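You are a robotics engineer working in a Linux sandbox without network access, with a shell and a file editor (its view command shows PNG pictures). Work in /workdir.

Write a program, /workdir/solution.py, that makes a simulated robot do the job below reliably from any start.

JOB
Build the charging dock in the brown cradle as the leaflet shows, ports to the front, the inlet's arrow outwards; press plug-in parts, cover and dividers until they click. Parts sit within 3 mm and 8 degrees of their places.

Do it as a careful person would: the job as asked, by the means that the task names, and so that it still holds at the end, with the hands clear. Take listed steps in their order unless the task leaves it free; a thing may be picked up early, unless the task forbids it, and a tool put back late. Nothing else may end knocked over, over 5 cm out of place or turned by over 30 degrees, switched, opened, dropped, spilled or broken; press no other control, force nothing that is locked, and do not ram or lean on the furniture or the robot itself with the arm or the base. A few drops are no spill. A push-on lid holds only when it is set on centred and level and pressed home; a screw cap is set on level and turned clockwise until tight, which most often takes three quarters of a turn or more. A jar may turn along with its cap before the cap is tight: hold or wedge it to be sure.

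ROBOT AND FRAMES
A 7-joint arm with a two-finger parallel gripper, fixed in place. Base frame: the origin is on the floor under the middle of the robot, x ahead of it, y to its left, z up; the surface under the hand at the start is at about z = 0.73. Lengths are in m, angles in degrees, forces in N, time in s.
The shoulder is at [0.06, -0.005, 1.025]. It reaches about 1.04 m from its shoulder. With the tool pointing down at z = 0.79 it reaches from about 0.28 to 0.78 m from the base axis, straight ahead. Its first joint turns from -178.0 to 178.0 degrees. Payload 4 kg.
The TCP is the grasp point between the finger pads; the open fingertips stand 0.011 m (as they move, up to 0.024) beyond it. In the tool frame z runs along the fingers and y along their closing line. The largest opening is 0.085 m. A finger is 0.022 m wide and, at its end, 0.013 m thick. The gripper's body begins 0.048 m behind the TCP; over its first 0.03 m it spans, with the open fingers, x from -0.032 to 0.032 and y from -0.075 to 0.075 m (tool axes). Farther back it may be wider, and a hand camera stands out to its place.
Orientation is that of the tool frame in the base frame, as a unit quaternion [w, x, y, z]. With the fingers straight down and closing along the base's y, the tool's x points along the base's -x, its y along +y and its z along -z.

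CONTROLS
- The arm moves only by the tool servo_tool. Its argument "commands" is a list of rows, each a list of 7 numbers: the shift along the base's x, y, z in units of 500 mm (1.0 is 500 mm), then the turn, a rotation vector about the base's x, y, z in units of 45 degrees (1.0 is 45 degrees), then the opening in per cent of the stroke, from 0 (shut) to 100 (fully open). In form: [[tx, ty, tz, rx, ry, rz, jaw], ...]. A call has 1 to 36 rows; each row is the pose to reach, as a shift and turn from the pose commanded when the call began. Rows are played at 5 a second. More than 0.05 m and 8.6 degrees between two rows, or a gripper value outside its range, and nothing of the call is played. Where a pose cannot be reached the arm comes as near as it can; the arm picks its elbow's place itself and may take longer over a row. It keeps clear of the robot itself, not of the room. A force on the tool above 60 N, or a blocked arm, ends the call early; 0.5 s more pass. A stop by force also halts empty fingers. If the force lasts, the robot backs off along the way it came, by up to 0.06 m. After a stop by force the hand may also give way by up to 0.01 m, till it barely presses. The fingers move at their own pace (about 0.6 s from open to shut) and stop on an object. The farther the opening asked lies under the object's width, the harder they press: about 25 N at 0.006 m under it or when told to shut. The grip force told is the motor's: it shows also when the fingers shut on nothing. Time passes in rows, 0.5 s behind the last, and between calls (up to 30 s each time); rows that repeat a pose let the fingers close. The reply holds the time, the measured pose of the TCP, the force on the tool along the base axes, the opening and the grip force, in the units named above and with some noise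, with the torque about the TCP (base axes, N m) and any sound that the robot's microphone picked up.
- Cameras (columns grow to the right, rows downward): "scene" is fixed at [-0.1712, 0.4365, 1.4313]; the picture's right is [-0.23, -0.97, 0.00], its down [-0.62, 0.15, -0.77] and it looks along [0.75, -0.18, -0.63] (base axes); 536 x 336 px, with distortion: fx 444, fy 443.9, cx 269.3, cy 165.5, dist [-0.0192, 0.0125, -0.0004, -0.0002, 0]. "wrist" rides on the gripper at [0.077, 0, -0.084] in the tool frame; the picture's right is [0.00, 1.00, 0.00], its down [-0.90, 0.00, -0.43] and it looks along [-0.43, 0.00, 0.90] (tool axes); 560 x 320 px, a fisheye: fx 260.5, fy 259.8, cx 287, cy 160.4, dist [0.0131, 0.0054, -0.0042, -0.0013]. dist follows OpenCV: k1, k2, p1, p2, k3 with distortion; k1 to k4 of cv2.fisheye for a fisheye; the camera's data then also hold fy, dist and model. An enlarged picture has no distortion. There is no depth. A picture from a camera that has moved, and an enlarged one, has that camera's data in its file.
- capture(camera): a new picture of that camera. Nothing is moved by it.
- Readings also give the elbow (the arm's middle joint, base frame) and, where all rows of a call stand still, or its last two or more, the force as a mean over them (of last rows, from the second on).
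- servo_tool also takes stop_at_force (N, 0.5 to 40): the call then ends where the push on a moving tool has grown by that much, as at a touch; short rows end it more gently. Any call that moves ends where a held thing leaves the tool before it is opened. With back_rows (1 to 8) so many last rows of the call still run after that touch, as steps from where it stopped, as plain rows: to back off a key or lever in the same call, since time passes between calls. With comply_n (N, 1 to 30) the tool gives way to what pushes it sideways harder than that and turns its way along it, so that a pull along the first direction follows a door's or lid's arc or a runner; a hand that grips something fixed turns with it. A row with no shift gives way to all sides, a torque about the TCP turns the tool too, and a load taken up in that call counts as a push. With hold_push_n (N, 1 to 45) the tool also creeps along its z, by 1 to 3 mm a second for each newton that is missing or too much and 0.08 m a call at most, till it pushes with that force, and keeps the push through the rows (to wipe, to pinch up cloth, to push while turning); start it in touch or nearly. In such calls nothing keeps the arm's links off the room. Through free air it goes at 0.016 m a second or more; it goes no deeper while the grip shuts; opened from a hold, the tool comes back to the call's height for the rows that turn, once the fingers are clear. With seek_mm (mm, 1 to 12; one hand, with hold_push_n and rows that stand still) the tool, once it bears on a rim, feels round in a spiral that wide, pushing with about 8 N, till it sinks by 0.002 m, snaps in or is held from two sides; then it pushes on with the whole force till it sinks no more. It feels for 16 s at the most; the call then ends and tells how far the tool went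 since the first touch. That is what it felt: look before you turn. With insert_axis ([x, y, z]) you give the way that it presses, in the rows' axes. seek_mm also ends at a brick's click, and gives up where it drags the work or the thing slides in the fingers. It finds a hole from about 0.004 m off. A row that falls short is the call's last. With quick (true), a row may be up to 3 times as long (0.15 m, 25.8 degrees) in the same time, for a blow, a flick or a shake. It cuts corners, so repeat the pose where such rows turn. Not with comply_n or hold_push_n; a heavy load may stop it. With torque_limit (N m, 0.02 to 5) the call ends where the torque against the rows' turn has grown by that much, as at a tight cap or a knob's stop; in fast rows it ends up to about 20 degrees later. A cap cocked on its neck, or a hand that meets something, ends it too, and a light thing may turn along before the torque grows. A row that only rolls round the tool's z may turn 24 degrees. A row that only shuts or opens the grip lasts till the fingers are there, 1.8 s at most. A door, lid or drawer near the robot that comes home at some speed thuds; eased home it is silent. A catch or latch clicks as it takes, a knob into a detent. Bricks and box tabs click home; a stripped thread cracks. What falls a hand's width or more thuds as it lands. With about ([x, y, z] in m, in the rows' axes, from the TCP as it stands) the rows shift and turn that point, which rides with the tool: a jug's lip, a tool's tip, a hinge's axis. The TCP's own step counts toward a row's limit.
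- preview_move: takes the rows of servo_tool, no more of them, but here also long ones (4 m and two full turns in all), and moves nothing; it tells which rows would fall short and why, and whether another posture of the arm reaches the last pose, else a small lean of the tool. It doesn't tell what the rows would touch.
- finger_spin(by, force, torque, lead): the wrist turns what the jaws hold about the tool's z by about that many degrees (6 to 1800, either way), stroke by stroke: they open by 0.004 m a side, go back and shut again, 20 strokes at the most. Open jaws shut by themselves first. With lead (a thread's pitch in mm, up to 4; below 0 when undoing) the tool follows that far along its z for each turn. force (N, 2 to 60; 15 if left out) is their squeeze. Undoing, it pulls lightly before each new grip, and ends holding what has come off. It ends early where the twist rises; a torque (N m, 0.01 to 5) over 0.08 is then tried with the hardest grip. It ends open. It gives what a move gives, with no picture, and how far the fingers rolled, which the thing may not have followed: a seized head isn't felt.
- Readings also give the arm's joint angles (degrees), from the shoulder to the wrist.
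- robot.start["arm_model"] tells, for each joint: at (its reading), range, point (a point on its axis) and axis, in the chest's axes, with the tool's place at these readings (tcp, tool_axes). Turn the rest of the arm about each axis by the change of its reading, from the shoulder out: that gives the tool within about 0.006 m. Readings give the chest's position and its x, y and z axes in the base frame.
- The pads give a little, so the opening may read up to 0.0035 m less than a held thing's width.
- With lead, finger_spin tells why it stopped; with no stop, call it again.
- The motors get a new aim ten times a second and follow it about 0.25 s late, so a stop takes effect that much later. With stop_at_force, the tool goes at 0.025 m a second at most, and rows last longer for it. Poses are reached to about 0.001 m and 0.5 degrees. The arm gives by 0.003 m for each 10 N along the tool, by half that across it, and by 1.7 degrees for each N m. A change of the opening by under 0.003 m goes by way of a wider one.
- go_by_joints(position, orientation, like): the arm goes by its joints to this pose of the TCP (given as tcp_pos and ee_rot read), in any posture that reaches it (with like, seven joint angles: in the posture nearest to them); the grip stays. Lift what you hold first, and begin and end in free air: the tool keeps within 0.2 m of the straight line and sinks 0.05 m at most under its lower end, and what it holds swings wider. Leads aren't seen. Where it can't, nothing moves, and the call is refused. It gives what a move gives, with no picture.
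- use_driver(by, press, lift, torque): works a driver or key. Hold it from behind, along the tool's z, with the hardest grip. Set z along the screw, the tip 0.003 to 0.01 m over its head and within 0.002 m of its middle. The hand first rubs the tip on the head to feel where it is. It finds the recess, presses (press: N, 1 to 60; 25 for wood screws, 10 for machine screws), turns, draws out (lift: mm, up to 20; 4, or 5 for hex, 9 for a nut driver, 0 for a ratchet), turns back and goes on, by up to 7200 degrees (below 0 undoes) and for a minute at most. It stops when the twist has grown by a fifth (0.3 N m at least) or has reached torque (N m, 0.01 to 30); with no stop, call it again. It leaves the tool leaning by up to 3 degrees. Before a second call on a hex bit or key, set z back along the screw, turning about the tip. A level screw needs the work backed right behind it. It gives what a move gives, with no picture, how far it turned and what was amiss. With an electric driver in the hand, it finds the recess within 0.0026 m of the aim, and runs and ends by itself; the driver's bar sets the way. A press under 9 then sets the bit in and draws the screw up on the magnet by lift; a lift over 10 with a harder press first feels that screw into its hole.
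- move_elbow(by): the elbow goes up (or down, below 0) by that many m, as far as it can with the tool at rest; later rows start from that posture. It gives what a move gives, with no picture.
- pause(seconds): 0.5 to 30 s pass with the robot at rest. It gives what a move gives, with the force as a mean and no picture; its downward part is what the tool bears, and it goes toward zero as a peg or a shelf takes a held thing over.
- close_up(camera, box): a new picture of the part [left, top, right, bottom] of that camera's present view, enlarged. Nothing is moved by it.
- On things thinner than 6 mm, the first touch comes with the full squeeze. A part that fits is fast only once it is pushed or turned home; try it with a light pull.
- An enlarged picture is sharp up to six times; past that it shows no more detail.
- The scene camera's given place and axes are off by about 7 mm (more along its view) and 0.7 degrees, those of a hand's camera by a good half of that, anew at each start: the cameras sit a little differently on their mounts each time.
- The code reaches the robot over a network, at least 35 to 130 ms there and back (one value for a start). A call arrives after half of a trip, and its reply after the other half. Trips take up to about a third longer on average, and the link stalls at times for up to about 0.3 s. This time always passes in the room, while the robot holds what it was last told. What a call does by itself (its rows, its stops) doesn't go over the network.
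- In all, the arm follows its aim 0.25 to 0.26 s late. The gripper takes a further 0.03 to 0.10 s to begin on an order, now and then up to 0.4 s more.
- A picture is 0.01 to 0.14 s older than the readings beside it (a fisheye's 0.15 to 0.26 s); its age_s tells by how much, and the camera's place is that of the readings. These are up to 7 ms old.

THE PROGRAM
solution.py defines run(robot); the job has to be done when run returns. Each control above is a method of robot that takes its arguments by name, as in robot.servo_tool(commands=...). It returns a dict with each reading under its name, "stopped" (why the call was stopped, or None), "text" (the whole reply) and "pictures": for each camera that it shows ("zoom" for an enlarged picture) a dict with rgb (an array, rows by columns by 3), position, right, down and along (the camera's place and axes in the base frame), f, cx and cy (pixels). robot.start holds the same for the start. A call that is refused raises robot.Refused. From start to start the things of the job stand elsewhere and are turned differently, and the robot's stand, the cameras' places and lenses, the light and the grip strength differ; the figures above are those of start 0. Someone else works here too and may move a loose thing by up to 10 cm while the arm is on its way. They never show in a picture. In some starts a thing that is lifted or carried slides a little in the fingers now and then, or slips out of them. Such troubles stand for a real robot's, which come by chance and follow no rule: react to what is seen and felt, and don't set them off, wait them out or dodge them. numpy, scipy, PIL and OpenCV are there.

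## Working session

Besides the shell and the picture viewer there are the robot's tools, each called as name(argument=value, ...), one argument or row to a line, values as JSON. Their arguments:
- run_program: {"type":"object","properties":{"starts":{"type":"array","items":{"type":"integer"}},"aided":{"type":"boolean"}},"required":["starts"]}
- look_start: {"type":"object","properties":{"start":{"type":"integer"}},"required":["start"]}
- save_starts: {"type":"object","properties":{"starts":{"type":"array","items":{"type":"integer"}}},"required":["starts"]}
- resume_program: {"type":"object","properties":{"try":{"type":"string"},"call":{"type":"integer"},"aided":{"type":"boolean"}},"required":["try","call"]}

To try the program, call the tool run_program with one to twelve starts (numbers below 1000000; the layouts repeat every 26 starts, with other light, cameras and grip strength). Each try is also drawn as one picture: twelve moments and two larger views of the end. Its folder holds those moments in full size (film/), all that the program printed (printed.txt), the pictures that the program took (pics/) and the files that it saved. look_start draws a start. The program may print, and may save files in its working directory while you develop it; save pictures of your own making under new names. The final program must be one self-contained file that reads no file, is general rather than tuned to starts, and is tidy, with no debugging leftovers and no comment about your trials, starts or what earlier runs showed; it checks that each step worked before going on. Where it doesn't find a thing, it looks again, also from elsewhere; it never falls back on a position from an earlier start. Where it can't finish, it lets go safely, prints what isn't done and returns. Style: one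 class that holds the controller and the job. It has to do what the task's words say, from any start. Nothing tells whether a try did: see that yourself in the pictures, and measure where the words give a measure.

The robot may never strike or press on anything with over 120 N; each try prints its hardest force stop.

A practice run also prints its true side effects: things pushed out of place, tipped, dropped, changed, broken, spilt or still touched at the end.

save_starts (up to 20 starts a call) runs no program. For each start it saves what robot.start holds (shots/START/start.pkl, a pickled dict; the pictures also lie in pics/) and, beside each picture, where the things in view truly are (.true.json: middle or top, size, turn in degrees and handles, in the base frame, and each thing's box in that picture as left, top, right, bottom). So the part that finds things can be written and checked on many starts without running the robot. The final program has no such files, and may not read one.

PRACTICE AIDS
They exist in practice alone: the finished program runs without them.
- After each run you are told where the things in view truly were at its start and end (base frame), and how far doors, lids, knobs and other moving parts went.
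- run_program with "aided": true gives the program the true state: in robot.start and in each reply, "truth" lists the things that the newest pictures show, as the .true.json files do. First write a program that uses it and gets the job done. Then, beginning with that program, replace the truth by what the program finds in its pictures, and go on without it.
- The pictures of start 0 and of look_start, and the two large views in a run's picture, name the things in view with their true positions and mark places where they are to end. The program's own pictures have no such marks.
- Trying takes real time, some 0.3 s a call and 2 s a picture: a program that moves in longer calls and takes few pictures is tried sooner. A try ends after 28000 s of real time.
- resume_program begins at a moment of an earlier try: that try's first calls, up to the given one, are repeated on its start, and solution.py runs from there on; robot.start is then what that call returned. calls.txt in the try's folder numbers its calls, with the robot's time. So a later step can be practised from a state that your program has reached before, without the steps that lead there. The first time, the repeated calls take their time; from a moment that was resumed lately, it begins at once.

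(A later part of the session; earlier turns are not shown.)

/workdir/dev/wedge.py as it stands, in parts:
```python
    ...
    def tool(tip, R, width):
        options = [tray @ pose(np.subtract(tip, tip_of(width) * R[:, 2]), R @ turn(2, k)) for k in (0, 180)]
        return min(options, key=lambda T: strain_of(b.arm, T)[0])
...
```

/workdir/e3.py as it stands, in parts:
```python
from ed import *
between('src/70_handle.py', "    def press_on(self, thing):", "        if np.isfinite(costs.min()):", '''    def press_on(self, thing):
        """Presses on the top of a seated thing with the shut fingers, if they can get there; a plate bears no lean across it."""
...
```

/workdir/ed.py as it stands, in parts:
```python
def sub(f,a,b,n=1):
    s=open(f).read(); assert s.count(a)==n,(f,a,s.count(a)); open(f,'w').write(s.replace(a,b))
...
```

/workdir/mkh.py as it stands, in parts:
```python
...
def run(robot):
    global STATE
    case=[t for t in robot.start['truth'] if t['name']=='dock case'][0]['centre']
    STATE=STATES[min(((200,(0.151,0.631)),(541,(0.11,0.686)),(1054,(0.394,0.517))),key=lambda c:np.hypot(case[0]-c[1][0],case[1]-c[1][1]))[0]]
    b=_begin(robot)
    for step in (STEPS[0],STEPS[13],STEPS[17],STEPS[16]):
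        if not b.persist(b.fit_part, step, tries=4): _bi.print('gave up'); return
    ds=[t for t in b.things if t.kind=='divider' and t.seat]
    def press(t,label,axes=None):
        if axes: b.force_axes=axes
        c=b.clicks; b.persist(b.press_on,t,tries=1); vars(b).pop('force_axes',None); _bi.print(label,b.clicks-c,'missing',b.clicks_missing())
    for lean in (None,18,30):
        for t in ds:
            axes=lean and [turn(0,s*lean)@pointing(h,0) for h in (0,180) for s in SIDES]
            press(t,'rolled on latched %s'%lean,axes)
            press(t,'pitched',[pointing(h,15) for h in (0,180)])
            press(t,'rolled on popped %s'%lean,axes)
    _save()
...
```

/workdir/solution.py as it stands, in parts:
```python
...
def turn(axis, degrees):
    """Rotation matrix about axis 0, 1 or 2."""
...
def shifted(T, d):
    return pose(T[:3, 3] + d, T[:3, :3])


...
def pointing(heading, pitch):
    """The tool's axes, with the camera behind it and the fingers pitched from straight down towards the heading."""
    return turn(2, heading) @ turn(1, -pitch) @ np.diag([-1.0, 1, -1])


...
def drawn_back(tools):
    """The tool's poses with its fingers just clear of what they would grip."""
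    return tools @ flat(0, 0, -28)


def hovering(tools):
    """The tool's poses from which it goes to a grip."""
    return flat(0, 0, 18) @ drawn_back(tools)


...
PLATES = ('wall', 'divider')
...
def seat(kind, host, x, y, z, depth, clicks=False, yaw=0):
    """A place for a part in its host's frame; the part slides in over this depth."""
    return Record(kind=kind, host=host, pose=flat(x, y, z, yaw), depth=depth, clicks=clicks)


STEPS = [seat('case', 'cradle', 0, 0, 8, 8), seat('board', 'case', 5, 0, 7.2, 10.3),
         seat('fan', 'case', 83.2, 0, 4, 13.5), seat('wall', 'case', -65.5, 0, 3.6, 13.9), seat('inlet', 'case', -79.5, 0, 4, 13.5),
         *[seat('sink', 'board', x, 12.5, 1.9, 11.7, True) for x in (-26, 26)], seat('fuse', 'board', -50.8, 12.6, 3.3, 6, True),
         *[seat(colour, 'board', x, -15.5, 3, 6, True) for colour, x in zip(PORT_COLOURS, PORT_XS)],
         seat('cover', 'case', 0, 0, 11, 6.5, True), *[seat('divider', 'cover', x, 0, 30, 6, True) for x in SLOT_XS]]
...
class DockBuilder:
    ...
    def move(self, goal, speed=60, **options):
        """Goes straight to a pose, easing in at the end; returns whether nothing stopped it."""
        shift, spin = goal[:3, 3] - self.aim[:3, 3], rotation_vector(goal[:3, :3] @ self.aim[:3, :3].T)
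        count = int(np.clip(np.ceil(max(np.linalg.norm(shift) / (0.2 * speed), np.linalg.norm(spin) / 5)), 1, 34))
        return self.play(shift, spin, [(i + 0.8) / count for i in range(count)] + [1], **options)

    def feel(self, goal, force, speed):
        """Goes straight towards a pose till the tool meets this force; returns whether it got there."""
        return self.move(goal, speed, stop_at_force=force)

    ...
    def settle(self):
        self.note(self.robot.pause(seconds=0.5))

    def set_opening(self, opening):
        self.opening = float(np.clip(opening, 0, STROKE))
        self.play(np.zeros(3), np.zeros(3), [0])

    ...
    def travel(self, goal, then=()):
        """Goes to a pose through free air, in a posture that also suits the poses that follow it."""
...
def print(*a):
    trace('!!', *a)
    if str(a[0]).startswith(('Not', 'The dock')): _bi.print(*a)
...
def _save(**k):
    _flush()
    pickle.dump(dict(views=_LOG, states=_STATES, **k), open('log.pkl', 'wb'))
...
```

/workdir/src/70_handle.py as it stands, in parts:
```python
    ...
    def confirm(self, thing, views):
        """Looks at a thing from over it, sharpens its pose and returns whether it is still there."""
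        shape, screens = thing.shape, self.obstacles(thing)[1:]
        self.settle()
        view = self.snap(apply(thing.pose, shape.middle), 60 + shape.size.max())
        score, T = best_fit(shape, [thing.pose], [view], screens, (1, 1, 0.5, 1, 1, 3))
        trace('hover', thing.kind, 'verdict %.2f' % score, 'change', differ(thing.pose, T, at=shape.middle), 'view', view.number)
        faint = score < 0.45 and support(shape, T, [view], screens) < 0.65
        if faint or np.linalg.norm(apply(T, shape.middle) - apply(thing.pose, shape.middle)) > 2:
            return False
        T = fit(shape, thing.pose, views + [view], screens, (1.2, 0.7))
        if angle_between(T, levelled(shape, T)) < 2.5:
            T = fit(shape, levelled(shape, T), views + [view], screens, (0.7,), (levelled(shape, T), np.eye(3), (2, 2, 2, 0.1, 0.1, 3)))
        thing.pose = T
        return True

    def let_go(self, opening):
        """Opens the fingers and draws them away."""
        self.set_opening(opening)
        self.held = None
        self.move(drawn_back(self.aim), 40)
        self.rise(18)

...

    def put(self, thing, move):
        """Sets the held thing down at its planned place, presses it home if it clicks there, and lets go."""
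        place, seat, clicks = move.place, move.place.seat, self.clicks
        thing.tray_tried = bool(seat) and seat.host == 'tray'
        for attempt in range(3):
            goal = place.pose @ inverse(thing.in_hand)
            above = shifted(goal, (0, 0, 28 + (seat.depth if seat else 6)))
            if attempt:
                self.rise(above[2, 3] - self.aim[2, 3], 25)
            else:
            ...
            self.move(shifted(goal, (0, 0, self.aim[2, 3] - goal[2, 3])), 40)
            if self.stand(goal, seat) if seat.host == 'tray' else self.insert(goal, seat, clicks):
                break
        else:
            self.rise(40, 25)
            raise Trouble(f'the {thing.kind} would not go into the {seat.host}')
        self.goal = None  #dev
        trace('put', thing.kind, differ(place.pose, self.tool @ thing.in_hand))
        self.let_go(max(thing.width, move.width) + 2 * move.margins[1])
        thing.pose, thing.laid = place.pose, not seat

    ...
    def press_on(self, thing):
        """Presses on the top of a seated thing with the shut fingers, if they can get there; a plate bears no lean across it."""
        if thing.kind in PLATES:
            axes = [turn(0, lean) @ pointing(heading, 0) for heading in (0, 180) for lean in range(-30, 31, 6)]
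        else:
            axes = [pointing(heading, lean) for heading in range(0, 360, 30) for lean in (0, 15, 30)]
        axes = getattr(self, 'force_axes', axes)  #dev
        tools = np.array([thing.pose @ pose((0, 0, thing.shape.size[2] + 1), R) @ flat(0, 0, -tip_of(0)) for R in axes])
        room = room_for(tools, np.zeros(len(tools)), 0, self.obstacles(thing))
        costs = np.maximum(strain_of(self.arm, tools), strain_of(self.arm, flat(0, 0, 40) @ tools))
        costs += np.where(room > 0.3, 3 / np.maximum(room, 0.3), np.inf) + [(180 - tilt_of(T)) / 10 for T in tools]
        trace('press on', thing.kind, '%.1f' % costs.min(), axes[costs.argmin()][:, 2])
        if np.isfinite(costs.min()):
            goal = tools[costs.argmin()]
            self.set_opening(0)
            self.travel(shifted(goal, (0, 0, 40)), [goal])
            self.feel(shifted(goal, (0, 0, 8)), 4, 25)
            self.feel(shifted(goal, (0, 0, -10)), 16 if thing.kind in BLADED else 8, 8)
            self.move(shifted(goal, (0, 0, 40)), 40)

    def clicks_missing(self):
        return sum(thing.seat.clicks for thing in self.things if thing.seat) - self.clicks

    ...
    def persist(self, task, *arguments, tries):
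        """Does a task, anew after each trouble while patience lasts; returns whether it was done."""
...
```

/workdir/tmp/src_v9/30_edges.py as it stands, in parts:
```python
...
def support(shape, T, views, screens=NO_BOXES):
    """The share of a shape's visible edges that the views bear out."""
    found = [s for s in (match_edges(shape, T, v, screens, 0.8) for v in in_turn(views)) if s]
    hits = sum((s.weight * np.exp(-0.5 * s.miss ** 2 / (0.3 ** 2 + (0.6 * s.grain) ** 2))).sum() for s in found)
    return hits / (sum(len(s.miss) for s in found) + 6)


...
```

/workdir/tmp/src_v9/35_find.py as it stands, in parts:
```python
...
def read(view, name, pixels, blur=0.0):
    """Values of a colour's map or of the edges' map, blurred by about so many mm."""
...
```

```bash
cd /workdir; cat > e14.py <<'E'
from ed import *
f='src/70_handle.py'
sub(f,'''    def put(self, thing, move):
''','''    def ease_off(self, opening):
        """Opens the fingers on a part that has clicked home; if it pops out at that, grips it and presses it in again."""
        home = self.clicks
        for _ in range(4):
            self.set_opening(opening)
            if self.clicks >= home:
                break
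            self.set_opening(0)
            self.settle()
            for force in (4, 10):
                if self.clicks < home:
                    self.feel(shifted(self.aim, (0, 0, -7)), force, 8)

    def put(self, thing, move):
''')
sub(f,'''        self.let_go(max(thing.width, move.width) + 2 * move.margins[1])
''','''        opening = max(thing.width, move.width) + 2 * move.margins[1]
        self.last_put = (self.aim, opening)  #dev
        if seat and seat.clicks:
            self.ease_off(opening)
        self.let_go(opening)
''')
sub(f,'''        """Presses on the top of a seated thing with the shut fingers, if they can get there; a plate bears no lean across it."""
        if thing.kind in PLATES:
            axes = [turn(0, lean) @ pointing(heading, 0) for heading in (0, 180) for lean in range(-30, 31, 6)]
        else:
            axes = [pointing(heading, lean) for heading in range(0, 360, 30) for lean in (0, 15, 30)]
''','''        """Presses on the top of a seated thing with the shut fingers, if they can get there; a plate bears no slanting push."""
        if thing.kind in PLATES:
            axes = [pointing(heading, 0) for heading in (0, 180)]
        else:
            axes = [pointing(heading, lean) for heading in range(0, 360, 30) for lean in (0, 15, 30)]
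''')
sub(f,'''        faint = score < 0.45 and support(shape, T, [view], screens) < 0.65
''','''        faint = score < 0.45 and support(shape, T, [view], screens) < 0.7
''')
E
python3 e14.py; python3 - <<'E'
s=open('mkh.py').read()
i=s.index("    for step in (STEPS[0]")
s=s[:i]+r"""    for step in (STEPS[0],STEPS[13],STEPS[17]):
        if not b.persist(b.fit_part, step, tries=4): _bi.print('gave up'); return
    t=[t for t in b.things if t.kind=='divider' and t.seat][0]
    aim,opening=b.last_put
    def ev(f,*a):
        c=b.clicks; f(*a); return b.clicks-c
    def come():
        b.set_opening(opening); b.travel(hovering(aim),[aim]); b.move(drawn_back(aim),50); b.feel(aim,5,20)
    def shut(): b.set_opening(0); b.settle()
    for k in range(5):
        b.force_axes=[pointing(h,15) for h in (0,180)]
        out=[ev(b.press_on,t)]
        if not b.clicks_missing(): out.append(ev(b.press_on,t))
        out+=['missing',b.clicks_missing()]
        come(); out+=['shut',ev(shut)]
        for force in (4,10):
            if b.clicks_missing(): out+=['press',force,ev(b.feel,shifted(b.aim,(0,0,-7)),force,8),'z %.1f'%(b.tool[2,3]-aim[2,3])]
        out+=['ease',ev(b.ease_off,opening),'away',ev(b.let_go,opening),'missing',b.clicks_missing()]
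        _bi.print('pop test',*out)
    come()
    for name,down in (('plain',0),('feel',None),('preload',1.0),('pull',-0.7)):
        out=[]
        for k in range(10):
            b.move(aim,20)
            a=ev(shut)
            p=ev(b.feel,shifted(b.aim,(0,0,-7)),4,8) if down is None or b.clicks_missing() else 0
            q=ev(b.rise,-down,10) if down else 0
            F=b.reply['ft_force'][2]
            o=ev(b.set_opening,opening)
            out.append('%d%d%d%d(%.0f)'%(a,p,q,o,F))
        _bi.print(name,*out,'missing',b.clicks_missing())
    b.let_go(opening)
    _save()
''')
"""
open('mkh.py','w').write(s)
E
python3 mkh.py >/dev/null && ./build.sh log h && python3 -c "import ast;ast.parse(open('solution.py').read())"; grep -n "def support" -A8 src/30_edges.py src/35_find.py; grep -n "def verdict" -A8 src/3*.py
```

```text
2359 solution.py
src/30_edges.py:146:def support(shape, T, views, screens=NO_BOXES):
src/30_edges.py-147-    """The share of a shape's visible edges that the views bear out."""
src/30_edges.py-148-    found = [s for s in (match_edges(shape, T, v, screens, 0.8) for v in in_turn(views)) if s]
src/30_edges.py-149-    hits = sum((s.weight * np.exp(-0.5 * s.miss ** 2 / (0.3 ** 2 + (0.6 * s.grain) ** 2))).sum() for s in found)
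src/30_edges.py-150-    return hits / (sum(len(s.miss) for s in found) + 6)
src/30_edges.py-151-
src/30_edges.py-152-
src/30_edges.py-153-def calibrate(things, views, mount, reaches):
src/30_edges.py-154-    """Fits the camera's mount, the table's height and the poses of level things to views from several sides."""
src/35_find.py:196:def verdict(shape, T, views, screens=NO_BOXES):
src/35_find.py-197-    """From 0 to 1: how well the views bear out a shape's edges and colours."""
src/35_find.py-198-    shares = [support(shape, T, views, screens), agreement(shape, T, views, screens)]
src/35_find.py-199-    if shape.skin:
src/35_find.py-200-        totals, points = np.array([0.0, 3.0]), apply(T, shape.points[shape.body[::2]])
src/35_find.py-201-        for view in views:
src/35_find.py-202-            totals += np.concatenate(contrast(shape, T[None], view, 0)) @ ~hidden(points, view.camera[:3, 3], screens)
src/35_find.py-203-        shares.append(np.clip(1.15 * totals[0] / totals[1], 0, 1))
src/35_find.py-204-    elif shape is SHAPES['sink']:
```

run_program(
  starts=[200,541,1054],
  aided=true,
)

```text
start 200: the program ran to its end; ended at 907 s after 335 calls; force stops 0; side effects: none; picture: runs/038_start200/film.png
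truly, at the start (base frame, m): dock case middle [0.151, 0.631, 0.738], turned 4.0 degrees; main board middle [0.682, 0.521, 0.739], turned -104.0 degrees; mains inlet middle [0.051, 0.564, 0.743], turned 163.0 degrees; insulating wall middle [0.171, 0.541, 0.751], turned -1.0 degrees; small fan middle [0.269, 0.637, 0.745], turned -170.0 degrees; fuse carrier middle [0.376, 0.428, 0.742], turned -83.0 degrees; heat sink middle [0.356, 0.638, 0.751], turned 95.0 degrees; heat sink middle [0.238, 0.413, 0.743], turned 121.0 degrees; blue port module middle [0.447, 0.422, 0.737], turned 9.0 degrees; orange port module middle [0.626, 0.65, 0.743], turned 167.0 degrees; blue port module middle [0.066, 0.485, 0.737], turned 97.0 degrees; blue port module middle [0.188, 0.416, 0.737], turned -55.0 degrees; orange port module middle [0.391, 0.624, 0.751], turned -161.0 degrees; dock cover middle [0.546, 0.497, 0.748], turned 115.0 degrees; teal divider middle [0.265, 0.538, 0.765], turned -1.0 degrees; teal divider middle [0.312, 0.537, 0.765], turned -1.0 degrees
truly, at the end (base frame, m): dock case middle [0.389, 0.635, 0.746], turned 0.0 degrees; main board middle [0.682, 0.521, 0.739], turned -104.0 degrees; mains inlet middle [0.051, 0.564, 0.743], turned 163.0 degrees; insulating wall middle [0.171, 0.541, 0.751], turned -1.0 degrees; small fan middle [0.269, 0.637, 0.745], turned -170.0 degrees; fuse carrier middle [0.376, 0.428, 0.742], turned -83.0 degrees; heat sink middle [0.055, 0.721, 0.743], turned 135.0 degrees; heat sink middle [0.238, 0.413, 0.743], turned 121.0 degrees; blue port module middle [0.442, 0.411, 0.738], turned -25.0 degrees; orange port module middle [0.626, 0.65, 0.743], turned 167.0 degrees; blue port module middle [0.066, 0.485, 0.737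], turned 97.0 degrees; blue port module middle [0.188, 0.416, 0.737], turned -55.0 degrees; orange port module middle [0.325, 0.48, 0.751], turned 179.0 degrees; dock cover middle [0.474, 0.466, 0.757], turned 110.0 degrees; teal divider middle [0.265, 0.538, 0.765], turned -1.0 degrees; teal divider middle [0.312, 0.537, 0.765], turned -1.0 degrees
gave up

start 541: the program ran to its end; ended at 675 s after 484 calls; force stops 0; side effects: none; picture: runs/038_start541/film.png
truly, at the start (base frame, m): dock case middle [0.11, 0.686, 0.738], turned 107.0 degrees; main board middle [0.588, 0.652, 0.739], turned -177.0 degrees; mains inlet middle [0.217, 0.604, 0.743], turned 97.0 degrees; insulating wall middle [0.186, 0.534, 0.751], turned 0.0 degrees; small fan middle [0.227, 0.654, 0.745], turned 9.0 degrees; fuse carrier middle [0.381, 0.63, 0.75], turned 12.0 degrees; heat sink middle [0.274, 0.443, 0.743], turned -106.0 degrees; heat sink middle [0.316, 0.422, 0.743], turned 116.0 degrees; blue port module middle [0.453, 0.636, 0.746], turned 153.0 degrees; orange port module middle [0.176, 0.427, 0.743], turned 27.0 degrees; blue port module middle [0.314, 0.625, 0.746], turned -90.0 degrees; blue port module middle [0.4, 0.438, 0.738], turned -140.0 degrees; orange port module middle [0.457, 0.437, 0.743], turned 77.0 degrees; dock cover middle [0.58, 0.519, 0.748], turned 36.0 degrees; teal divider middle [0.28, 0.534, 0.765], turned 0.0 degrees; teal divider middle [0.327, 0.534, 0.765], turned 0.0 degrees
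truly, at the end (base frame, m): dock case middle [0.39, 0.635, 0.746], turned 0.0 degrees; main board middle [0.588, 0.652, 0.739], turned -177.0 degrees; mains inlet middle [0.217, 0.604, 0.743], turned 97.0 degrees; insulating wall middle [0.186, 0.534, 0.751], turned 0.0 degrees; small fan middle [0.227, 0.654, 0.745], turned 9.0 degrees; fuse carrier middle [0.137, 0.477, 0.75], turned 0.0 degrees; heat sink middle [0.274, 0.443, 0.743], turned -106.0 degrees; heat sink middle [0.316, 0.422, 0.743], turned 116.0 degrees; blue port module middle [0.423, 0.476, 0.751], turned 0.0 degrees; orange port module middle [0.176, 0.427, 0.743], turned 27.0 degrees; blue port module middle [0.341, 0.477, 0.751], turned 180.0 degrees; blue port module middle [0.4, 0.438, 0.738], turned -140.0 degrees; orange port module middle [0.457, 0.437, 0.743], turned 77.0 degrees; dock cover middle [0.39, 0.635, 0.767], turned 0.0 degrees; teal divider middle [0.456, 0.635, 0.807], turned 0.0 degrees; teal divider middle [0.327, 0.534, 0.765], turned 0.0 degrees
pop test -1 missing 1 shut 1 ease 0 away 0 missing 0
pop test -1 missing 1 shut 0 press 4 0 z -0.2 press 10 0 z -0.4 ease 0 away 0 missing 1
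pop test 0 missing 1 shut 1 ease 0 away 0 missing 0
pop test -1 missing 1 shut 0 press 4 0 z -0.4 press 10 0 z -0.6 ease 0 away 0 missing 1
pop test 0 missing 1 shut 1 ease 0 away 0 missing 0
plain 0000(0) -1000(1) 1000(0) 0000(-0) 0000(-1) 0000(-1) 0000(0) 0000(-0) 0000(0) 0000(0) missing 0
feel 0-100(0) 1000(0) 0-100(-0) 0000(1) 1-100(-1) 1000(1) 0000(1) 0000(1) 0000(0) 0-100(1) missing 1
preload 1000(1) -1000(1) 0000(2) 1000(-0) -1000(2) 1000(2) -1000(2) 0000(3) 1000(1) 0000(1) missing 0
pull 00-10(0) 0100(0) 00-10(-0) 1000(-0) 00-10(1) 0100(0) 00-10(1) 0100(0) 00-10(1) 0100(0) missing 0

start 1054: the program ran to its end; ended at 584 s after 410 calls; force stops 0; side effects: none; picture: runs/038_start1054/film.png
truly, at the start (base frame, m): dock case middle [0.394, 0.517, 0.738], turned -44.0 degrees; main board middle [0.677, 0.178, 0.739], turned 158.0 degrees; mains inlet middle [0.223, 0.526, 0.743], turned 33.0 degrees; insulating wall middle [0.332, 0.423, 0.751], turned -45.0 degrees; small fan middle [0.279, 0.526, 0.745], turned 126.0 degrees; fuse carrier middle [0.283, 0.321, 0.735], turned -43.0 degrees; heat sink middle [0.183, 0.428, 0.743], turned 48.0 degrees; heat sink middle [0.514, 0.381, 0.751], turned 126.0 degrees; blue port module middle [0.512, 0.129, 0.737], turned 68.0 degrees; orange port module middle [0.486, 0.647, 0.743], turned 0.0 degrees; blue port module middle [0.423, 0.183, 0.737], turned 19.0 degrees; blue port module middle [0.359, 0.461, 0.739], turned -48.0 degrees; orange port module middle [0.678, -0.003, 0.743], turned -119.0 degrees; dock cover middle [0.612, 0.111, 0.748], turned -45.0 degrees; teal divider middle [0.399, 0.356, 0.765], turned -45.0 degrees; teal divider middle [0.432, 0.323, 0.765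], turned -45.0 degrees
truly, at the end (base frame, m): dock case middle [0.548, 0.35, 0.746], turned -45.0 degrees; main board middle [0.677, 0.178, 0.739], turned 158.0 degrees; mains inlet middle [0.223, 0.526, 0.743], turned 33.0 degrees; insulating wall middle [0.332, 0.423, 0.751], turned -45.0 degrees; small fan middle [0.279, 0.526, 0.745], turned 126.0 degrees; fuse carrier middle [0.283, 0.321, 0.735], turned -43.0 degrees; heat sink middle [0.183, 0.428, 0.743], turned 48.0 degrees; heat sink middle [0.598, 0.011, 0.743], turned 45.0 degrees; blue port module middle [0.512, 0.129, 0.737], turned 68.0 degrees; orange port module middle [0.486, 0.647, 0.743], turned 0.0 degrees; blue port module middle [0.423, 0.183, 0.737], turned 19.0 degrees; blue port module middle [0.359, 0.461, 0.739], turned -48.0 degrees; orange port module middle [0.678, -0.003, 0.743], turned -119.0 degrees; dock cover middle [0.548, 0.35, 0.767], turned -45.0 degrees; teal divider middle [0.399, 0.356, 0.765], turned -45.0 degrees; teal divider middle [0.432, 0.323, 0.765], turned -45.0 degrees
pop test 0 -1 missing 1 shut 1 ease 0 away 0 missing 0
pop test 0 -1 missing 1 shut 1 ease 0 away 0 missing 0
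pop test -1 missing 1 shut 1 ease 0 away 0 missing 0
pop test 0 -1 missing 1 shut 1 ease 0 away 0 missing 0
pop test -1 missing 1 shut 1 ease 0 away 0 missing 0
plain -1000(1) 1000(-0) 0000(0) 0000(-0) 0000(-0) 0000(0) 0000(0) 0000(1) 0000(-1) 0000(-1) missing 0
feel 0-100(0) 1000(1) 0000(-0) 0000(1) 0000(1) 0000(-0) 0000(0) 0000(0) 0000(-0) 0000(0) missing 0
preload 0000(2) 0000(2) 00-10(3) 1000(3) 0000(2) 00-10(2) 1000(2) 0000(3) 0000(2) 0000(2) missing 0
pull 0000(0) 000-1(-0) 10-10(1) 0100(1) 00-10(1) 0100(-1) -1000(1) 0100(-1) -1000(0) 0100(0) missing 0
```

```bash
cd /workdir; cut -c1-190 runs/038_start200/trace.txt | tail -75
```

```text
   0 === step 0 case call 0 real 0
  11 inspect sink 0.84 lead -0.00
  11 plan sink > None  cost 7.4 w 14.0 margins [6. 6.] tilts 15 15
  36 hover sink verdict 0.93 change (-0.9 0.5 0.3 | 1.0 0.9 0.6) view 2
  42 gripped sink width 14.1 for 14.0 off (1.2 -0.5 -0.9 | -0.2 0.1 0.2)
  51   #23 servo stop3 at [0.8 0.3 4.9] F 2 w 14.1 touch 
  53 put sink (-0.4 -0.8 4.9 | -0.0 0.1 0.0)
  67 inspect orange 0.91 lead 0.10
  67 plan orange > tray  cost 7.3 w 18.0 margins [6. 6.] tilts 1 0
  80 hover orange verdict 0.90 change (-0.1 -0.0 -0.0 | -0.1 0.0 -0.3) view 5
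  86 gripped orange width 18.2 for 18.0 off (0.4 -0.1 0.7 | 0.0 -0.1 0.1)
  97 refit tray (-0.1 -0.2 0.0 | 0.0 -0.0 -0.0) 0.85
  97 slide [0.3 0.2 0.7] tilt 2 view 6
 100   #51 servo stop3 at [0.7 0.2 0.7] F 2 w 18.2 touch 
 102 put orange (-0.8 0.2 0.7 | 0.6 0.1 0.1)
 121 inspect case 0.74 lead 0.09
 121 plan case > cradle  cost 3.5 w 53.4 margins [6. 6.] tilts 0 0
 129 hover case verdict 0.85 change (0.3 -0.1 -0.1 | 0.3 0.2 -0.0) view 9
 136 gripped case width 53.6 for 53.4 off (0.4 -0.6 0.8 | 0.1 -0.0 -0.4)
 144 refit cradle (0.2 -0.1 0.0 | -0.0 0.0 -0.0) 0.71
 144 slide [ 0.7 -0.4 -0.1] tilt 0 view 10
 147   #78 servo stop4 at [ 0.   0.5 -0.5] F 0 w 53.6 touch 
 150 put case (0.0 0.5 -0.5 | 0.0 -0.0 0.2)
 155 after case (-0.9 0.6 -0.0 | 0.0 0.0 -0.1) 0.78 0.86 lead 0.10 view 11
 155 === step 13 cover call 83 real 144
 165 inspect cover 0.95 lead 0.10
 165 plan cover > case  cost 2.7 w 58.0 margins [6. 6.] tilts 0 0
 173 hover cover verdict 0.93 change (-0.1 0.2 0.1 | -0.0 0.1 -0.0) view 14
 180 gripped cover width 58.1 for 58.0 off (-0.7 -0.3 -0.3 | 0.1 0.0 0.4)
 182   #101 go_by at False F 1 w 0.0 the held thing left the tool; the commanded pose is now the measured o 
 186 !! Trouble: the arm was stopped on its way: the held thing left the tool; the commanded pose is now the measured one
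 186 === step 13 cover call 102 real 172
 187 !! The cover has slipped out.
 206 tray 0.65 (0.3 -0.1 0.0 | 0.0 0.0 0.0) 0.64 (503.7 -151.3 -0.0 | -0.0 -0.0 -178.7)
 206 found cover 0.37 [  88. -168.   18.] [-0. -0.  1.]
 206 found blue 0.66 [  52. -225.    8.] [0.02 1.   0.  ]
 206 found divider 0.60 [  16. -100.   35.] [-0.01  0.    1.  ]
 303 tray 0.88 (-0.3 0.3 -0.1 | -0.0 -0.0 -0.1)
 303 found cover 0.54 [ 192. -247.   42.] [-0.41  0.83  0.38]
 347 inspect cover 0.44
 347 !! Trouble: the cover was not found
 347 === step 13 cover call 157 real 343
 371 tray 0.00 (0.0 0.0 0.0 | 0.0 0.0 0.0) 0.42 (57.9 -19.5 0.1 | 0.0 0.0 9.1)
 371 found cover 0.36 [ 315. -347.   18.] [-0.  0.  1.]
 371 found divider 0.53 [ -7. -73.  40.] [-0.33  0.77 -0.54]
 447 tray 0.88 (0.1 -0.1 0.3 | 0.0 0.1 0.0)
 447 found cover 0.48 [ 117. -315.   18.] [-0.  0.  1.]
 447 found divider 0.69 [  16. -100.   35.] [ 0.01 -0.    1.  ]
 447 found divider 0.69 [-31. -99.  35.] [ 0. -0.  1.]
 502 inspect cover 0.51 lead 0.16
 524 inspect cover 0.67 lead 0.20
 543 inspect cover 0.53 lead 0.40
 566 inspect cover 0.35
 566 !! The cover is not where it was; looking round.
 598 found cover 0.50 [ 115. -313.   18.] [-0. -0.  1.]
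 651 inspect cover 0.39
 651 !! The cover is not where it was; looking round.
 719 tray 0.89 (-0.0 0.0 -0.0 | 0.0 -0.1 0.0)
 719 found cover 0.42 [ 177. -224.   69.] [0.11 0.84 0.53]
 719 !! Trouble: the cover was not found
 719 === step 13 cover call 282 real 833
 765 tray 0.57 (-0.0 -0.4 0.0 | 0.0 -0.0 0.0) 0.55 (478.8 -158.8 -0.1 | -0.0 -0.1 -178.6)
 765 found cover 0.34 [  28. -324.   -4.] [-0.34  0.94 -0.08]
 765 found orange 0.40 [ 277. -103.   30.] [-0.63 -0.25 -0.73]
 765 found divider 0.65 [  16. -100.   35.] [0.   0.01 1.  ]
 765 found divider 0.59 [-86. -97.  37.] [-0.56  0.39  0.73]
 859 tray 0.90 (-0.0 0.3 0.3 | -0.0 0.1 -0.0)
 859 found cover 0.58 [-466.  173.   18.] [0. 0. 1.]
 859 found orange 0.92 [236.  15.  13.] [-0.02  0.    1.  ]
 859 found divider 0.79 [-78. -98.  35.] [0.01 0.   1.  ]
 907 inspect cover 0.23
 907 !! Trouble: the cover was not found
```

View /workdir/runs/038_start200/film.png

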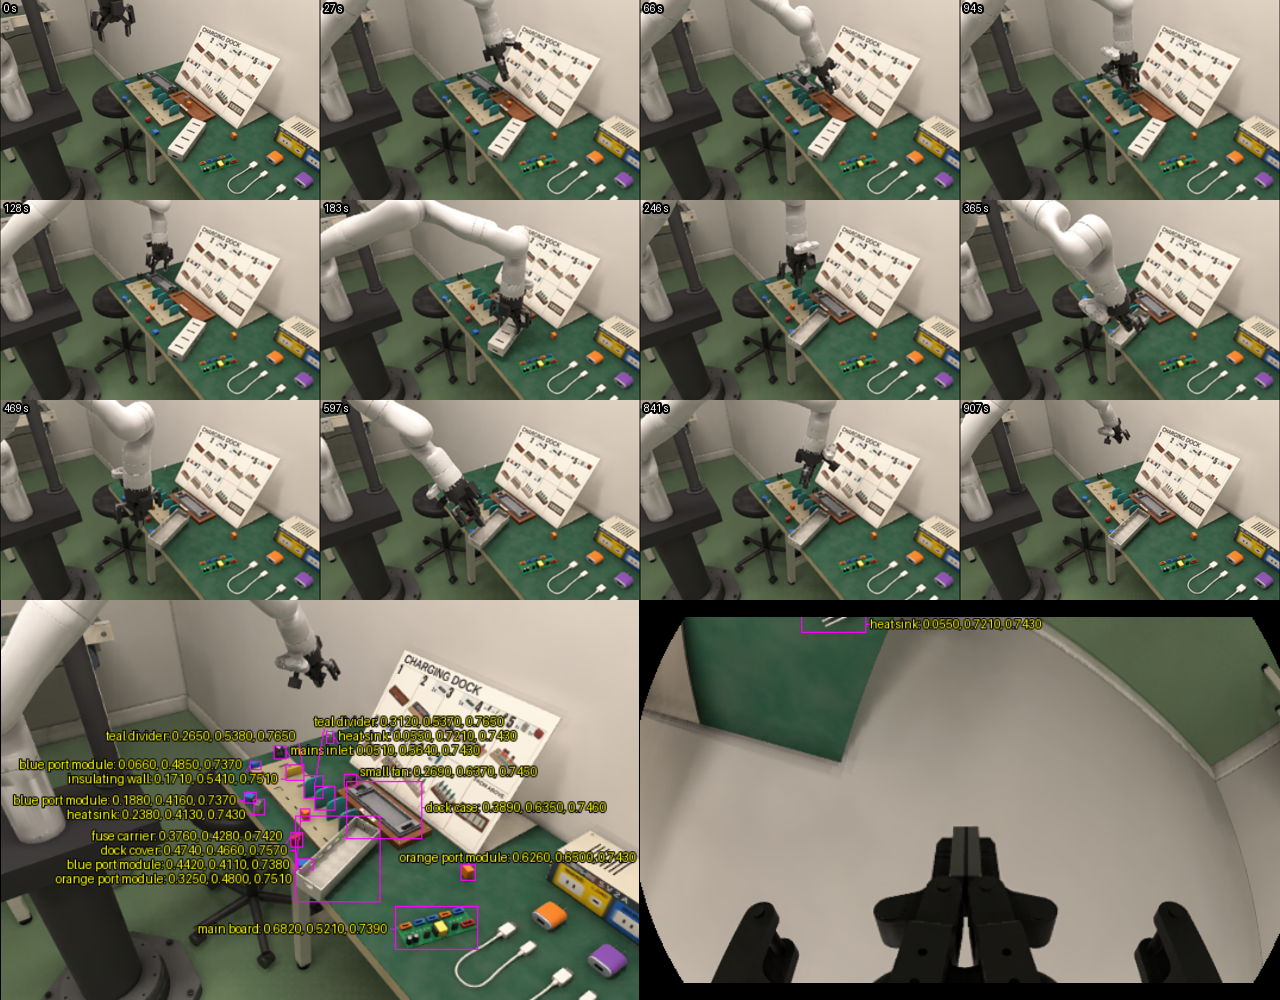

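```bash
cd /workdir; for b in 035 036; do for d in runs/${b}_*; do echo $d $(stat -c %y $d/solution.py | cut -c12-19) $(stat -c %y $d/film.png | cut -c12-19) $(tail -1 $d/trace.txt); done; done; nproc; grep -n "def seek" -A42 src/60_job.py; grep -n "def cover_shape" -A22 src/25_models.py; grep -n "FACES_DOWN" src/*.py | cut -c1-200
```

```text
runs/035_start104 04:08:48 00:00:00 1190 end real 2038 cpu 238 MB 261
runs/035_start105 04:09:07 00:00:00 2090 end real 3220 cpu 473 MB 294
runs/035_start80 04:08:48 00:00:00 1595 end real 2508 cpu 298 MB 296
runs/035_start81 04:08:47 00:00:00 1416 end real 2433 cpu 314 MB 230
runs/035_start84 04:09:08 00:00:00 1582 end real 2466 cpu 320 MB 253
runs/035_start85 04:09:32 00:00:00 1585 end real 2363 cpu 259 MB 248
runs/035_start86 04:09:30 00:00:00 1296 end real 2169 cpu 264 MB 229
runs/035_start88 04:08:48 00:00:00 1710 end real 2663 cpu 363 MB 285
runs/035_start89 04:09:08 00:00:00 1672 end real 2544 cpu 337 MB 250
runs/035_start90 04:09:32 00:00:00 1616 end real 2556 cpu 349 MB 246
runs/035_start91 04:09:08 00:00:00 1411 end real 2294 cpu 267 MB 237
runs/035_start93 04:09:30 00:00:00 1680 end real 2531 cpu 329 MB 235
runs/036_start1054 05:08:01 00:00:00 1450 end real 2332 cpu 299 MB 231
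runs/036_start1160 05:07:37 00:00:00 1401 end real 2192 cpu 259 MB 236
runs/036_start1265 05:07:38 00:00:00 526 end real 1305 cpu 235 MB 261
runs/036_start1374 05:07:59 00:00:00 2281 end real 3235 cpu 491 MB 309
runs/036_start200 05:08:03 00:00:00 1778 end real 2598 cpu 265 MB 248
runs/036_start305 05:07:14 00:00:00 1603 end real 2561 cpu 323 MB 248
runs/036_start410 05:07:13 00:00:00 1983 end real 3033 cpu 429 MB 252
runs/036_start541 05:07:38 00:00:00 1515 end real 2227 cpu 199 MB 236
runs/036_start647 05:07:14 00:00:00 1635 end real 2566 cpu 344 MB 221
runs/036_start732 05:07:13 00:00:00 1262 end real 2039 cpu 232 MB 278
runs/036_start837 05:07:36 00:00:00 1734 end real 2768 cpu 442 MB 317
runs/036_start945 05:08:02 00:00:00 1360 end real 2081 cpu 233 MB 258
2
296:    def seek(self, kind, count, views, area, *but, guesses=()):
297-        """Up to count things of a kind in views of an area, apart from the known ones; guesses are poses that they may be near."""
298-        level = ('cradle', 'tray') + ('case', 'cover') * (kind not in LARGE)
299-        bases = [t for t in self.things if t.pose is not None and (t.kind in level or t.seat) and not any(t is o for o in but)]
300-        ground = [placed(TABLE, self.bench)] + [placed(t.shape.boxes, t.pose) for t in bases]
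301-        firm = ground[:1] + [boxes for t, boxes in zip(bases, ground[1:]) if t.kind in ('cradle', 'case') and kind != 'cover']
302-        loose = self.boxes_of_things(*bases, *but)
303-        taken = [loose, placed(FURNITURE, self.bench)]
304-        taken += [grown(boxes, -1) for t, boxes in zip(bases, ground[1:]) if t.seat and t.kind not in LARGE and kind != 'cover']
305-        seats = [s for s in STANDS + STEPS if s.host == 'tray' or self.one(s.host).seat] if kind in PLATES else []
306-        slots = [[place.pose @ pose(R=turn(1, lean)) for lean in (0, -7, 7, -14, 14)] for place in self.places_for(seats, kind, False)
307-                 if gap(placed(SHAPES[kind].boxes, place.pose), self.boxes_of_things(*self.all_of(*LARGE, 'cradle'), *but)) > 0]
308-        world = Record(ground=np.vstack(ground), firm=np.vstack(firm), loose=loose, taken=np.vstack(taken), slots=slots,
309-                       screens=self.obstacles(*but)[1:], mirages=self.mirages.get(kind, ()), guesses=guesses)
310-        alike = self.boxes_of_things(*but, *(t for t in self.things if t.kind != kind))
311-        alike = np.vstack([alike, placed(LABEL, self.bench)]) if kind == 'sink' else alike
312-        return search(kind, count, [masked(view, alike) for view in views], area, world)
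313-
314-    def find_workplace(self):
315-        """Finds the cradle, the tray and the leaflet, calibrates the hand's camera on them and takes stock."""
316-        self.bench = self.find_bench()
317-        if self.bench is None:
318-            raise Trouble('the cradle was not found')
319-        cradle, tray, leaflet = map(self.one, BY_CRADLE)
320-        for thing in (cradle, tray, leaflet):
321-            thing.pose = self.bench @ BY_CRADLE[thing.kind]
322-        self.unseen = placed(span(*WORK_AREA, (0, 65)), self.bench)
323-        views = self.survey()
324-        views.append(self.look(apply(tray.pose, (0, 20, 14)), 240, 250, slant=52, room=25))
325-        for thing in (cradle, tray):
326-            thing.pose = climb(thing.shape, nearby(thing.shape, thing.pose, views), views, (5, 2.5), 1)[0]
327-        for reach in (8, 5, 8, 5):
328-            self.mount = calibrate([cradle, tray], views, self.mount, (reach, 0.75 * reach, 3.5, 3, 2, 1.2, 0.8))
329-            borne_out = min(support(t.shape, t.pose, views_of(t.shape, t.pose, views)) for t in (cradle, tray))
330-            trace('calibrated', differ(CAMERA_ON_TOOL, self.mount), '%.2f' % borne_out)
331-            if reach < 8 and borne_out > 0.65:
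332-                break
333-        if borne_out < 0.55:
334-            raise Trouble("the hand's camera could not be calibrated")
335-        self.bench = cradle.pose
336-        guesses = nearby(leaflet.shape, self.bench @ BY_CRADLE['leaflet'], views)
337-        leaflet.pose = best_fit(leaflet.shape, guesses, views, NO_BOXES, LEVEL, (5, 3, 1.5))[1]
338-        if not self.take_stock(views):
src/35_find.py:210:FACES_DOWN = [np.eye(3), turn(0, -90), turn(0, 90), turn(1, 90), turn(1, -90), turn(0, 180)]
src/35_find.py:373:                                   for R in FACES_DOWN for yaw in range(0, 360, 30)])
src/60_job.py:458:        steady = FACES_DOWN[3:5] if thing.kind in PLATES else FACES_DOWN[thing.kind in BLADED:]
```

```bash
cd /workdir; sed -n 205,393p src/35_find.py
```

```text
        shares.append(shares[0])
    return np.prod(shares) ** (1 / len(shares))


QUARTER_TURNS = Rotation.create_group('O').as_matrix().round()
FACES_DOWN = [np.eye(3), turn(0, -90), turn(0, 90), turn(1, 90), turn(1, -90), turn(0, 180)]


def resting(shape, R):
    """The pose of a shape with these axes that stands on z = 0 with its middle over the origin."""
    return pose((*-(R @ shape.middle)[:2], -(shape.hull @ R[2]).min()), R)


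def levelled(shape, T):
    """The nearest pose in which one of a shape's faces is level."""
    k = np.abs(T[2, :3]).argmax()
    R = Rotation.align_vectors([(0, 0, 1)], [T[:3, k] * np.sign(T[2, k])])[0].as_matrix() @ T[:3, :3]
    return pose(apply(T, shape.middle) - R @ shape.middle, R)


def plumb(points, boxes):
    """For each box and each point, whether the point lies over or under the box."""
    axes = boxes[:, 6:].reshape(-1, 3, 3)
    local = ((points - boxes[:, None, :3]) * (1, 1, 0)) @ axes
    return (np.abs(local) < boxes[:, None, 3:6]).all(2)


def floors_at(point, boxes, reach):
    """The heights of the highest of some level boxes under a point and round it."""
    spots = point + reach * np.array([(0, 0, 0), (1, 0, 0), (-1, 0, 0), (0, 1, 0), (0, -1, 0)])
    tops = boxes[:, 2] + boxes[:, 5]
    return np.unique(np.where(plumb(spots, boxes), tops[:, None], tops.min()).max(0).round(1))


def lies_flat(kind, T):
    return kind in PLATES and abs(T[2, 0]) > 0.997


def bedded(shape, T, boxes):
    """The nearest pose in which a face is level and rests on the boxes under it, if these are close."""
    T = levelled(shape, T)
    drop = apply(T, shape.hull)[:, 2].min() - floors_at(apply(T, shape.middle), boxes, 0)[0]
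    return shifted(T, (0, 0, -drop)) if abs(drop) < 2 else T


def footing(shape, T, world):
    """From 0 to 1: how likely it is that a thing rests like this."""
    boxes = placed(shape.boxes, T)
    afloat, sunk = gap(boxes, np.vstack([world.ground, world.loose]), 10), -gap(boxes, world.firm, 1)
    leaning, on_edge = np.abs(T[2, :3]).max() < 0.96, shape.size[0] < 6 and abs(T[2, 0]) < 0.4
    return (1 - 0.03 * np.clip(max(min(afloat, 9), sunk) - 1, 0, 16)) * (1 - 0.04 * leaning - 0.04 * (T[2, 2] < 0.98) - 0.15 * on_edge)


def best_fit(shape, poses, views, screens, spread=(3, 3, 3, 8, 8, 8), reaches=(2, 1.2, 0.7), odds=lambda T: 1):
    """The verdict and pose of the best of some poses, after fitting each."""
    poses = [fit(shape, T, views, screens, reaches, (T, np.eye(3), spread)) for T in poses]
    return max(((verdict(shape, T, views, screens) * odds(T), T) for T in poses), key=lambda found: found[0])


LEVEL = (5, 5, 0.3, 0.1, 0.1, 5)
STANDING = (1, 1, 0.5, 2, 3, 2)
LEANING = (2, 2, 0.5, 4, 4, 3)


def flipped(shape, T, axis):
    """The pose in which a thing's body takes the same room, turned half round one of its axes."""
    body = flat(0, 0, shape.boxes[0, 2])
    return T @ body @ pose(R=turn(axis, 180)) @ inverse(body)


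def lead(kind, T, views, screens):
    """By how much the views bear out a pose better than they do the thing turned end for end."""
    shape = SHAPES[kind]
    turned = [flipped(shape, T, axis) for axis in ((0, 1, 2) if kind == 'inlet' else (2,))]
    scores = [np.sqrt(support(shape, U, views, screens) * agreement(shape, U, views, screens)) for U in (T, *turned)]
    return scores[0] - max(scores[1:])


def match_large(shape, seed, floor, views, screens, odds):
    """The verdict and best pose of a large thing that stands on its foot near a seed."""
    starts = [flat(*seed[:2], floor, yaw) @ flat(x * shape.size[0], 0)
              for yaw in range(0, 360, 15) for x in (-0.25, 0, 0.25)]
    poses = [T @ flat(0, 0, 0, yaw) for T in climb(shape, starts, views, (14, 8, 4, 2), 2) for yaw in (0, 180)]
    return best_fit(shape, poses, views, screens, LEVEL, (4, 2, 1.2, 0.7), odds)


def righted(shape, found, views, screens, odds):
    """The best verdict and pose of a small thing, after trying its body turned onto each of its other faces."""
    if found[0] < 0.3:
        return found
    body = pose(shape.boxes[0, :3])
    others = [found[1] @ body @ pose(R=R) @ inverse(body) for R in QUARTER_TURNS]
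    others = sorted(others, key=lambda T: -verdict(shape, T, views, screens) * odds(T))[:8]
    return max(found, best_fit(shape, others, views, screens, reaches=(3, 2, 1.2, 0.7), odds=odds), key=lambda f: f[0])


def match_small(shape, starts, views, screens, odds):
    """The verdict and best pose of a small thing that may stand, lie or lean near some starting poses."""
    wide = (7, 5) * int(shape.size.max() > 40)
    level = climb(shape, starts, views, (*wide, 4, 2.5, 1.5), 12)
    upright = climb(shape, starts[starts[:, 2, 2] > 0.9], views, (*wide, 4, 2.5, 1.5, 0.8), 2)
    free = climb(shape, [*level, *upright], views, (*wide[1:], 4, 3, 2, 1.2, 0.7), 3, level=False)
    found = max(best_fit(shape, [*level[:2], *free], views, screens, odds=odds),
                best_fit(shape, upright, views, screens, LEVEL, odds=odds), key=lambda f: f[0])
    return righted(shape, found, views, screens, odds)


def match_tumbled(kind, seed, views, screens, odds):
    """The verdict and best pose of a thing that may lie any way near a seed."""
    shape, chance, large = SHAPES[kind], np.random.default_rng(0), kind in LARGE
    R = Rotation.from_quat(chance.normal(size=(40000 if large else 2500, 4))).as_matrix()
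    R = R[(np.abs(R[:, 2, 0]) < 0.4) & (R[:, 2, 2] > -0.2)] if large else R
    step = np.sqrt(shape.size.max()) * (0.7 if large else 0.85)
    starts = np.tile(np.eye(4), (len(R), 1, 1))
    starts[:, :3, :3] = R
    starts[:, :3, 3] = seed - R @ shape.middle + chance.normal(size=(len(R), 3)) * ((22, 22, 10) if large else step)
    scores = np.concatenate([likeness(shape, part, views, 0.7 * step) for part in np.array_split(starts, len(R) // 1000)])
    poses = climb(shape, starts[np.argsort(-scores)[:128]], views, np.geomspace(step, 1, 7), 4, level=False)
    if large:
        poses = [T if T[2, 2] > -0.2 else flipped(shape, T, 0) for T in poses]
        return best_fit(shape, poses + [flipped(shape, T, 2) for T in poses], views, screens, reaches=(4, 2, 1.2, 0.7), odds=odds)
    return righted(shape, best_fit(shape, poses, views, screens, odds=odds), views, screens, odds)


def search(kind, count, views, area, world):
    """Up to count things of a kind within a level grid, as (verdict, pose), the best first.

    world has the boxes of the ground that they may stand on, of its firm part without pockets, of the loose things, of the room
    that is taken and of all that screens the view; for each of its slots, the poses in which such a thing may stand there;
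    its mirages are points where a closer look has found no such thing, and its guesses are poses that one may be near.
    """
    shape, (colour, height, size) = SHAPES[kind], SIGNS_OF[kind]
    field = 2 * shape.size[0] if kind in LARGE else 30 + 1.7 * shape.size.max()

    def trust(point):
        return 0.85 ** sum(length((point - mirage)[:2]) < 15 for mirage in world.mirages)

    def odds(T):
        return footing(shape, T, world)

    def sifted(found):
        kept, taken = [], world.taken
        for score, T in sorted(found, key=lambda f: -f[0] * trust(apply(f[1], shape.middle))):
            if len(kept) < count and gap(placed(shape.boxes, T), taken) > -min(3, shape.size.min() / 4):
                kept.append((score, T))
                taken = np.vstack([taken, placed(shape.boxes, T)])
        return kept

    def sure(found):
        return [T for score, T in sifted(found) if score > 0.68]

    guesses = [T for T in world.guesses if within(area, apply(T, shape.middle))]
    found = [best_fit(shape, [T], views_of(shape, T, views), world.screens, odds=lambda T: 0.97) for T in guesses]
    found += [best_fit(shape, poses, views_of(shape, poses[0], views), world.screens, LEANING, (3, 2, 1.2, 0.7))
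              for poses in world.slots if within(area, poses[0][:3, 3])]
    if len(sure(found)) < count or guesses:
        seeds = peaks(views, colour, area, [height], size, world.screens)
        seeds = seeds[~plumb(seeds, world.loose).any(0)]
        if kind in LARGE:
            for rank, seed in enumerate(seeds[:12]):
                if rank < 3 or not sure(found):
                    found += [match_large(shape, seed, floor, cropped(views, seed, field), world.screens, odds)
                              for floor in floors_at(seed, world.ground, 0)]
        else:
            trials = []
            for seed in seeds[:16]:
                near = cropped(views, seed, field)
                starts = np.array([flat(*seed[:2], floor, yaw) @ resting(shape, R) for floor in floors_at(seed, world.ground, 10)
                                   for R in FACES_DOWN for yaw in range(0, 360, 30)])
                first = starts[np.argsort(-likeness(shape, starts, near, 3))[:8]]
                promise = trust(seed) * likeness(shape, climb(shape, first, near, (4, 2), 1), near, 1)[0] - 0.02 * len(trials)
                trials.append((promise, starts, seed))
            for rank, (_, starts, seed) in enumerate(sorted(trials, key=lambda trial: -trial[0])[:count + 5]):
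                if rank < count + 2 or len(sure(found)) < count:
                    found.append(match_small(shape, starts, cropped(views, seed, field), world.screens, odds))
    if len(sure(found)) < count and kind != 'tray':
        views = [masked(view, np.vstack([NO_BOXES] + [placed(shape.boxes, T) for T in sure(found)])) for view in views]
        seeds = [apply(T, shape.middle) for T in [T for _, T in sifted(found)[len(sure(found)):][:1]] + guesses]
        signs, room = ((colour, 'rough', 'steel'), 6) if kind == 'sink' else ((colour,), 0)
        for sign in signs:
            points = peaks(views, sign, area[::2, ::2], range(8, 72, 9), size, world.screens)
            free = gaps(box((0, 0, 0), (1, 1, 1)) + np.pad(points, ((0, 0), (0, 12))), np.vstack([world.taken, world.ground]), 8) > room
            for seed in seeds + list(points[free][:count + 2]):
                if len(sure(found)) < count:
                    found.append(match_tumbled(kind, seed, cropped(views, seed, field), world.screens, odds))
            if len(sure(found)) == count:
                break
            seeds = []
    return sifted(found)
```

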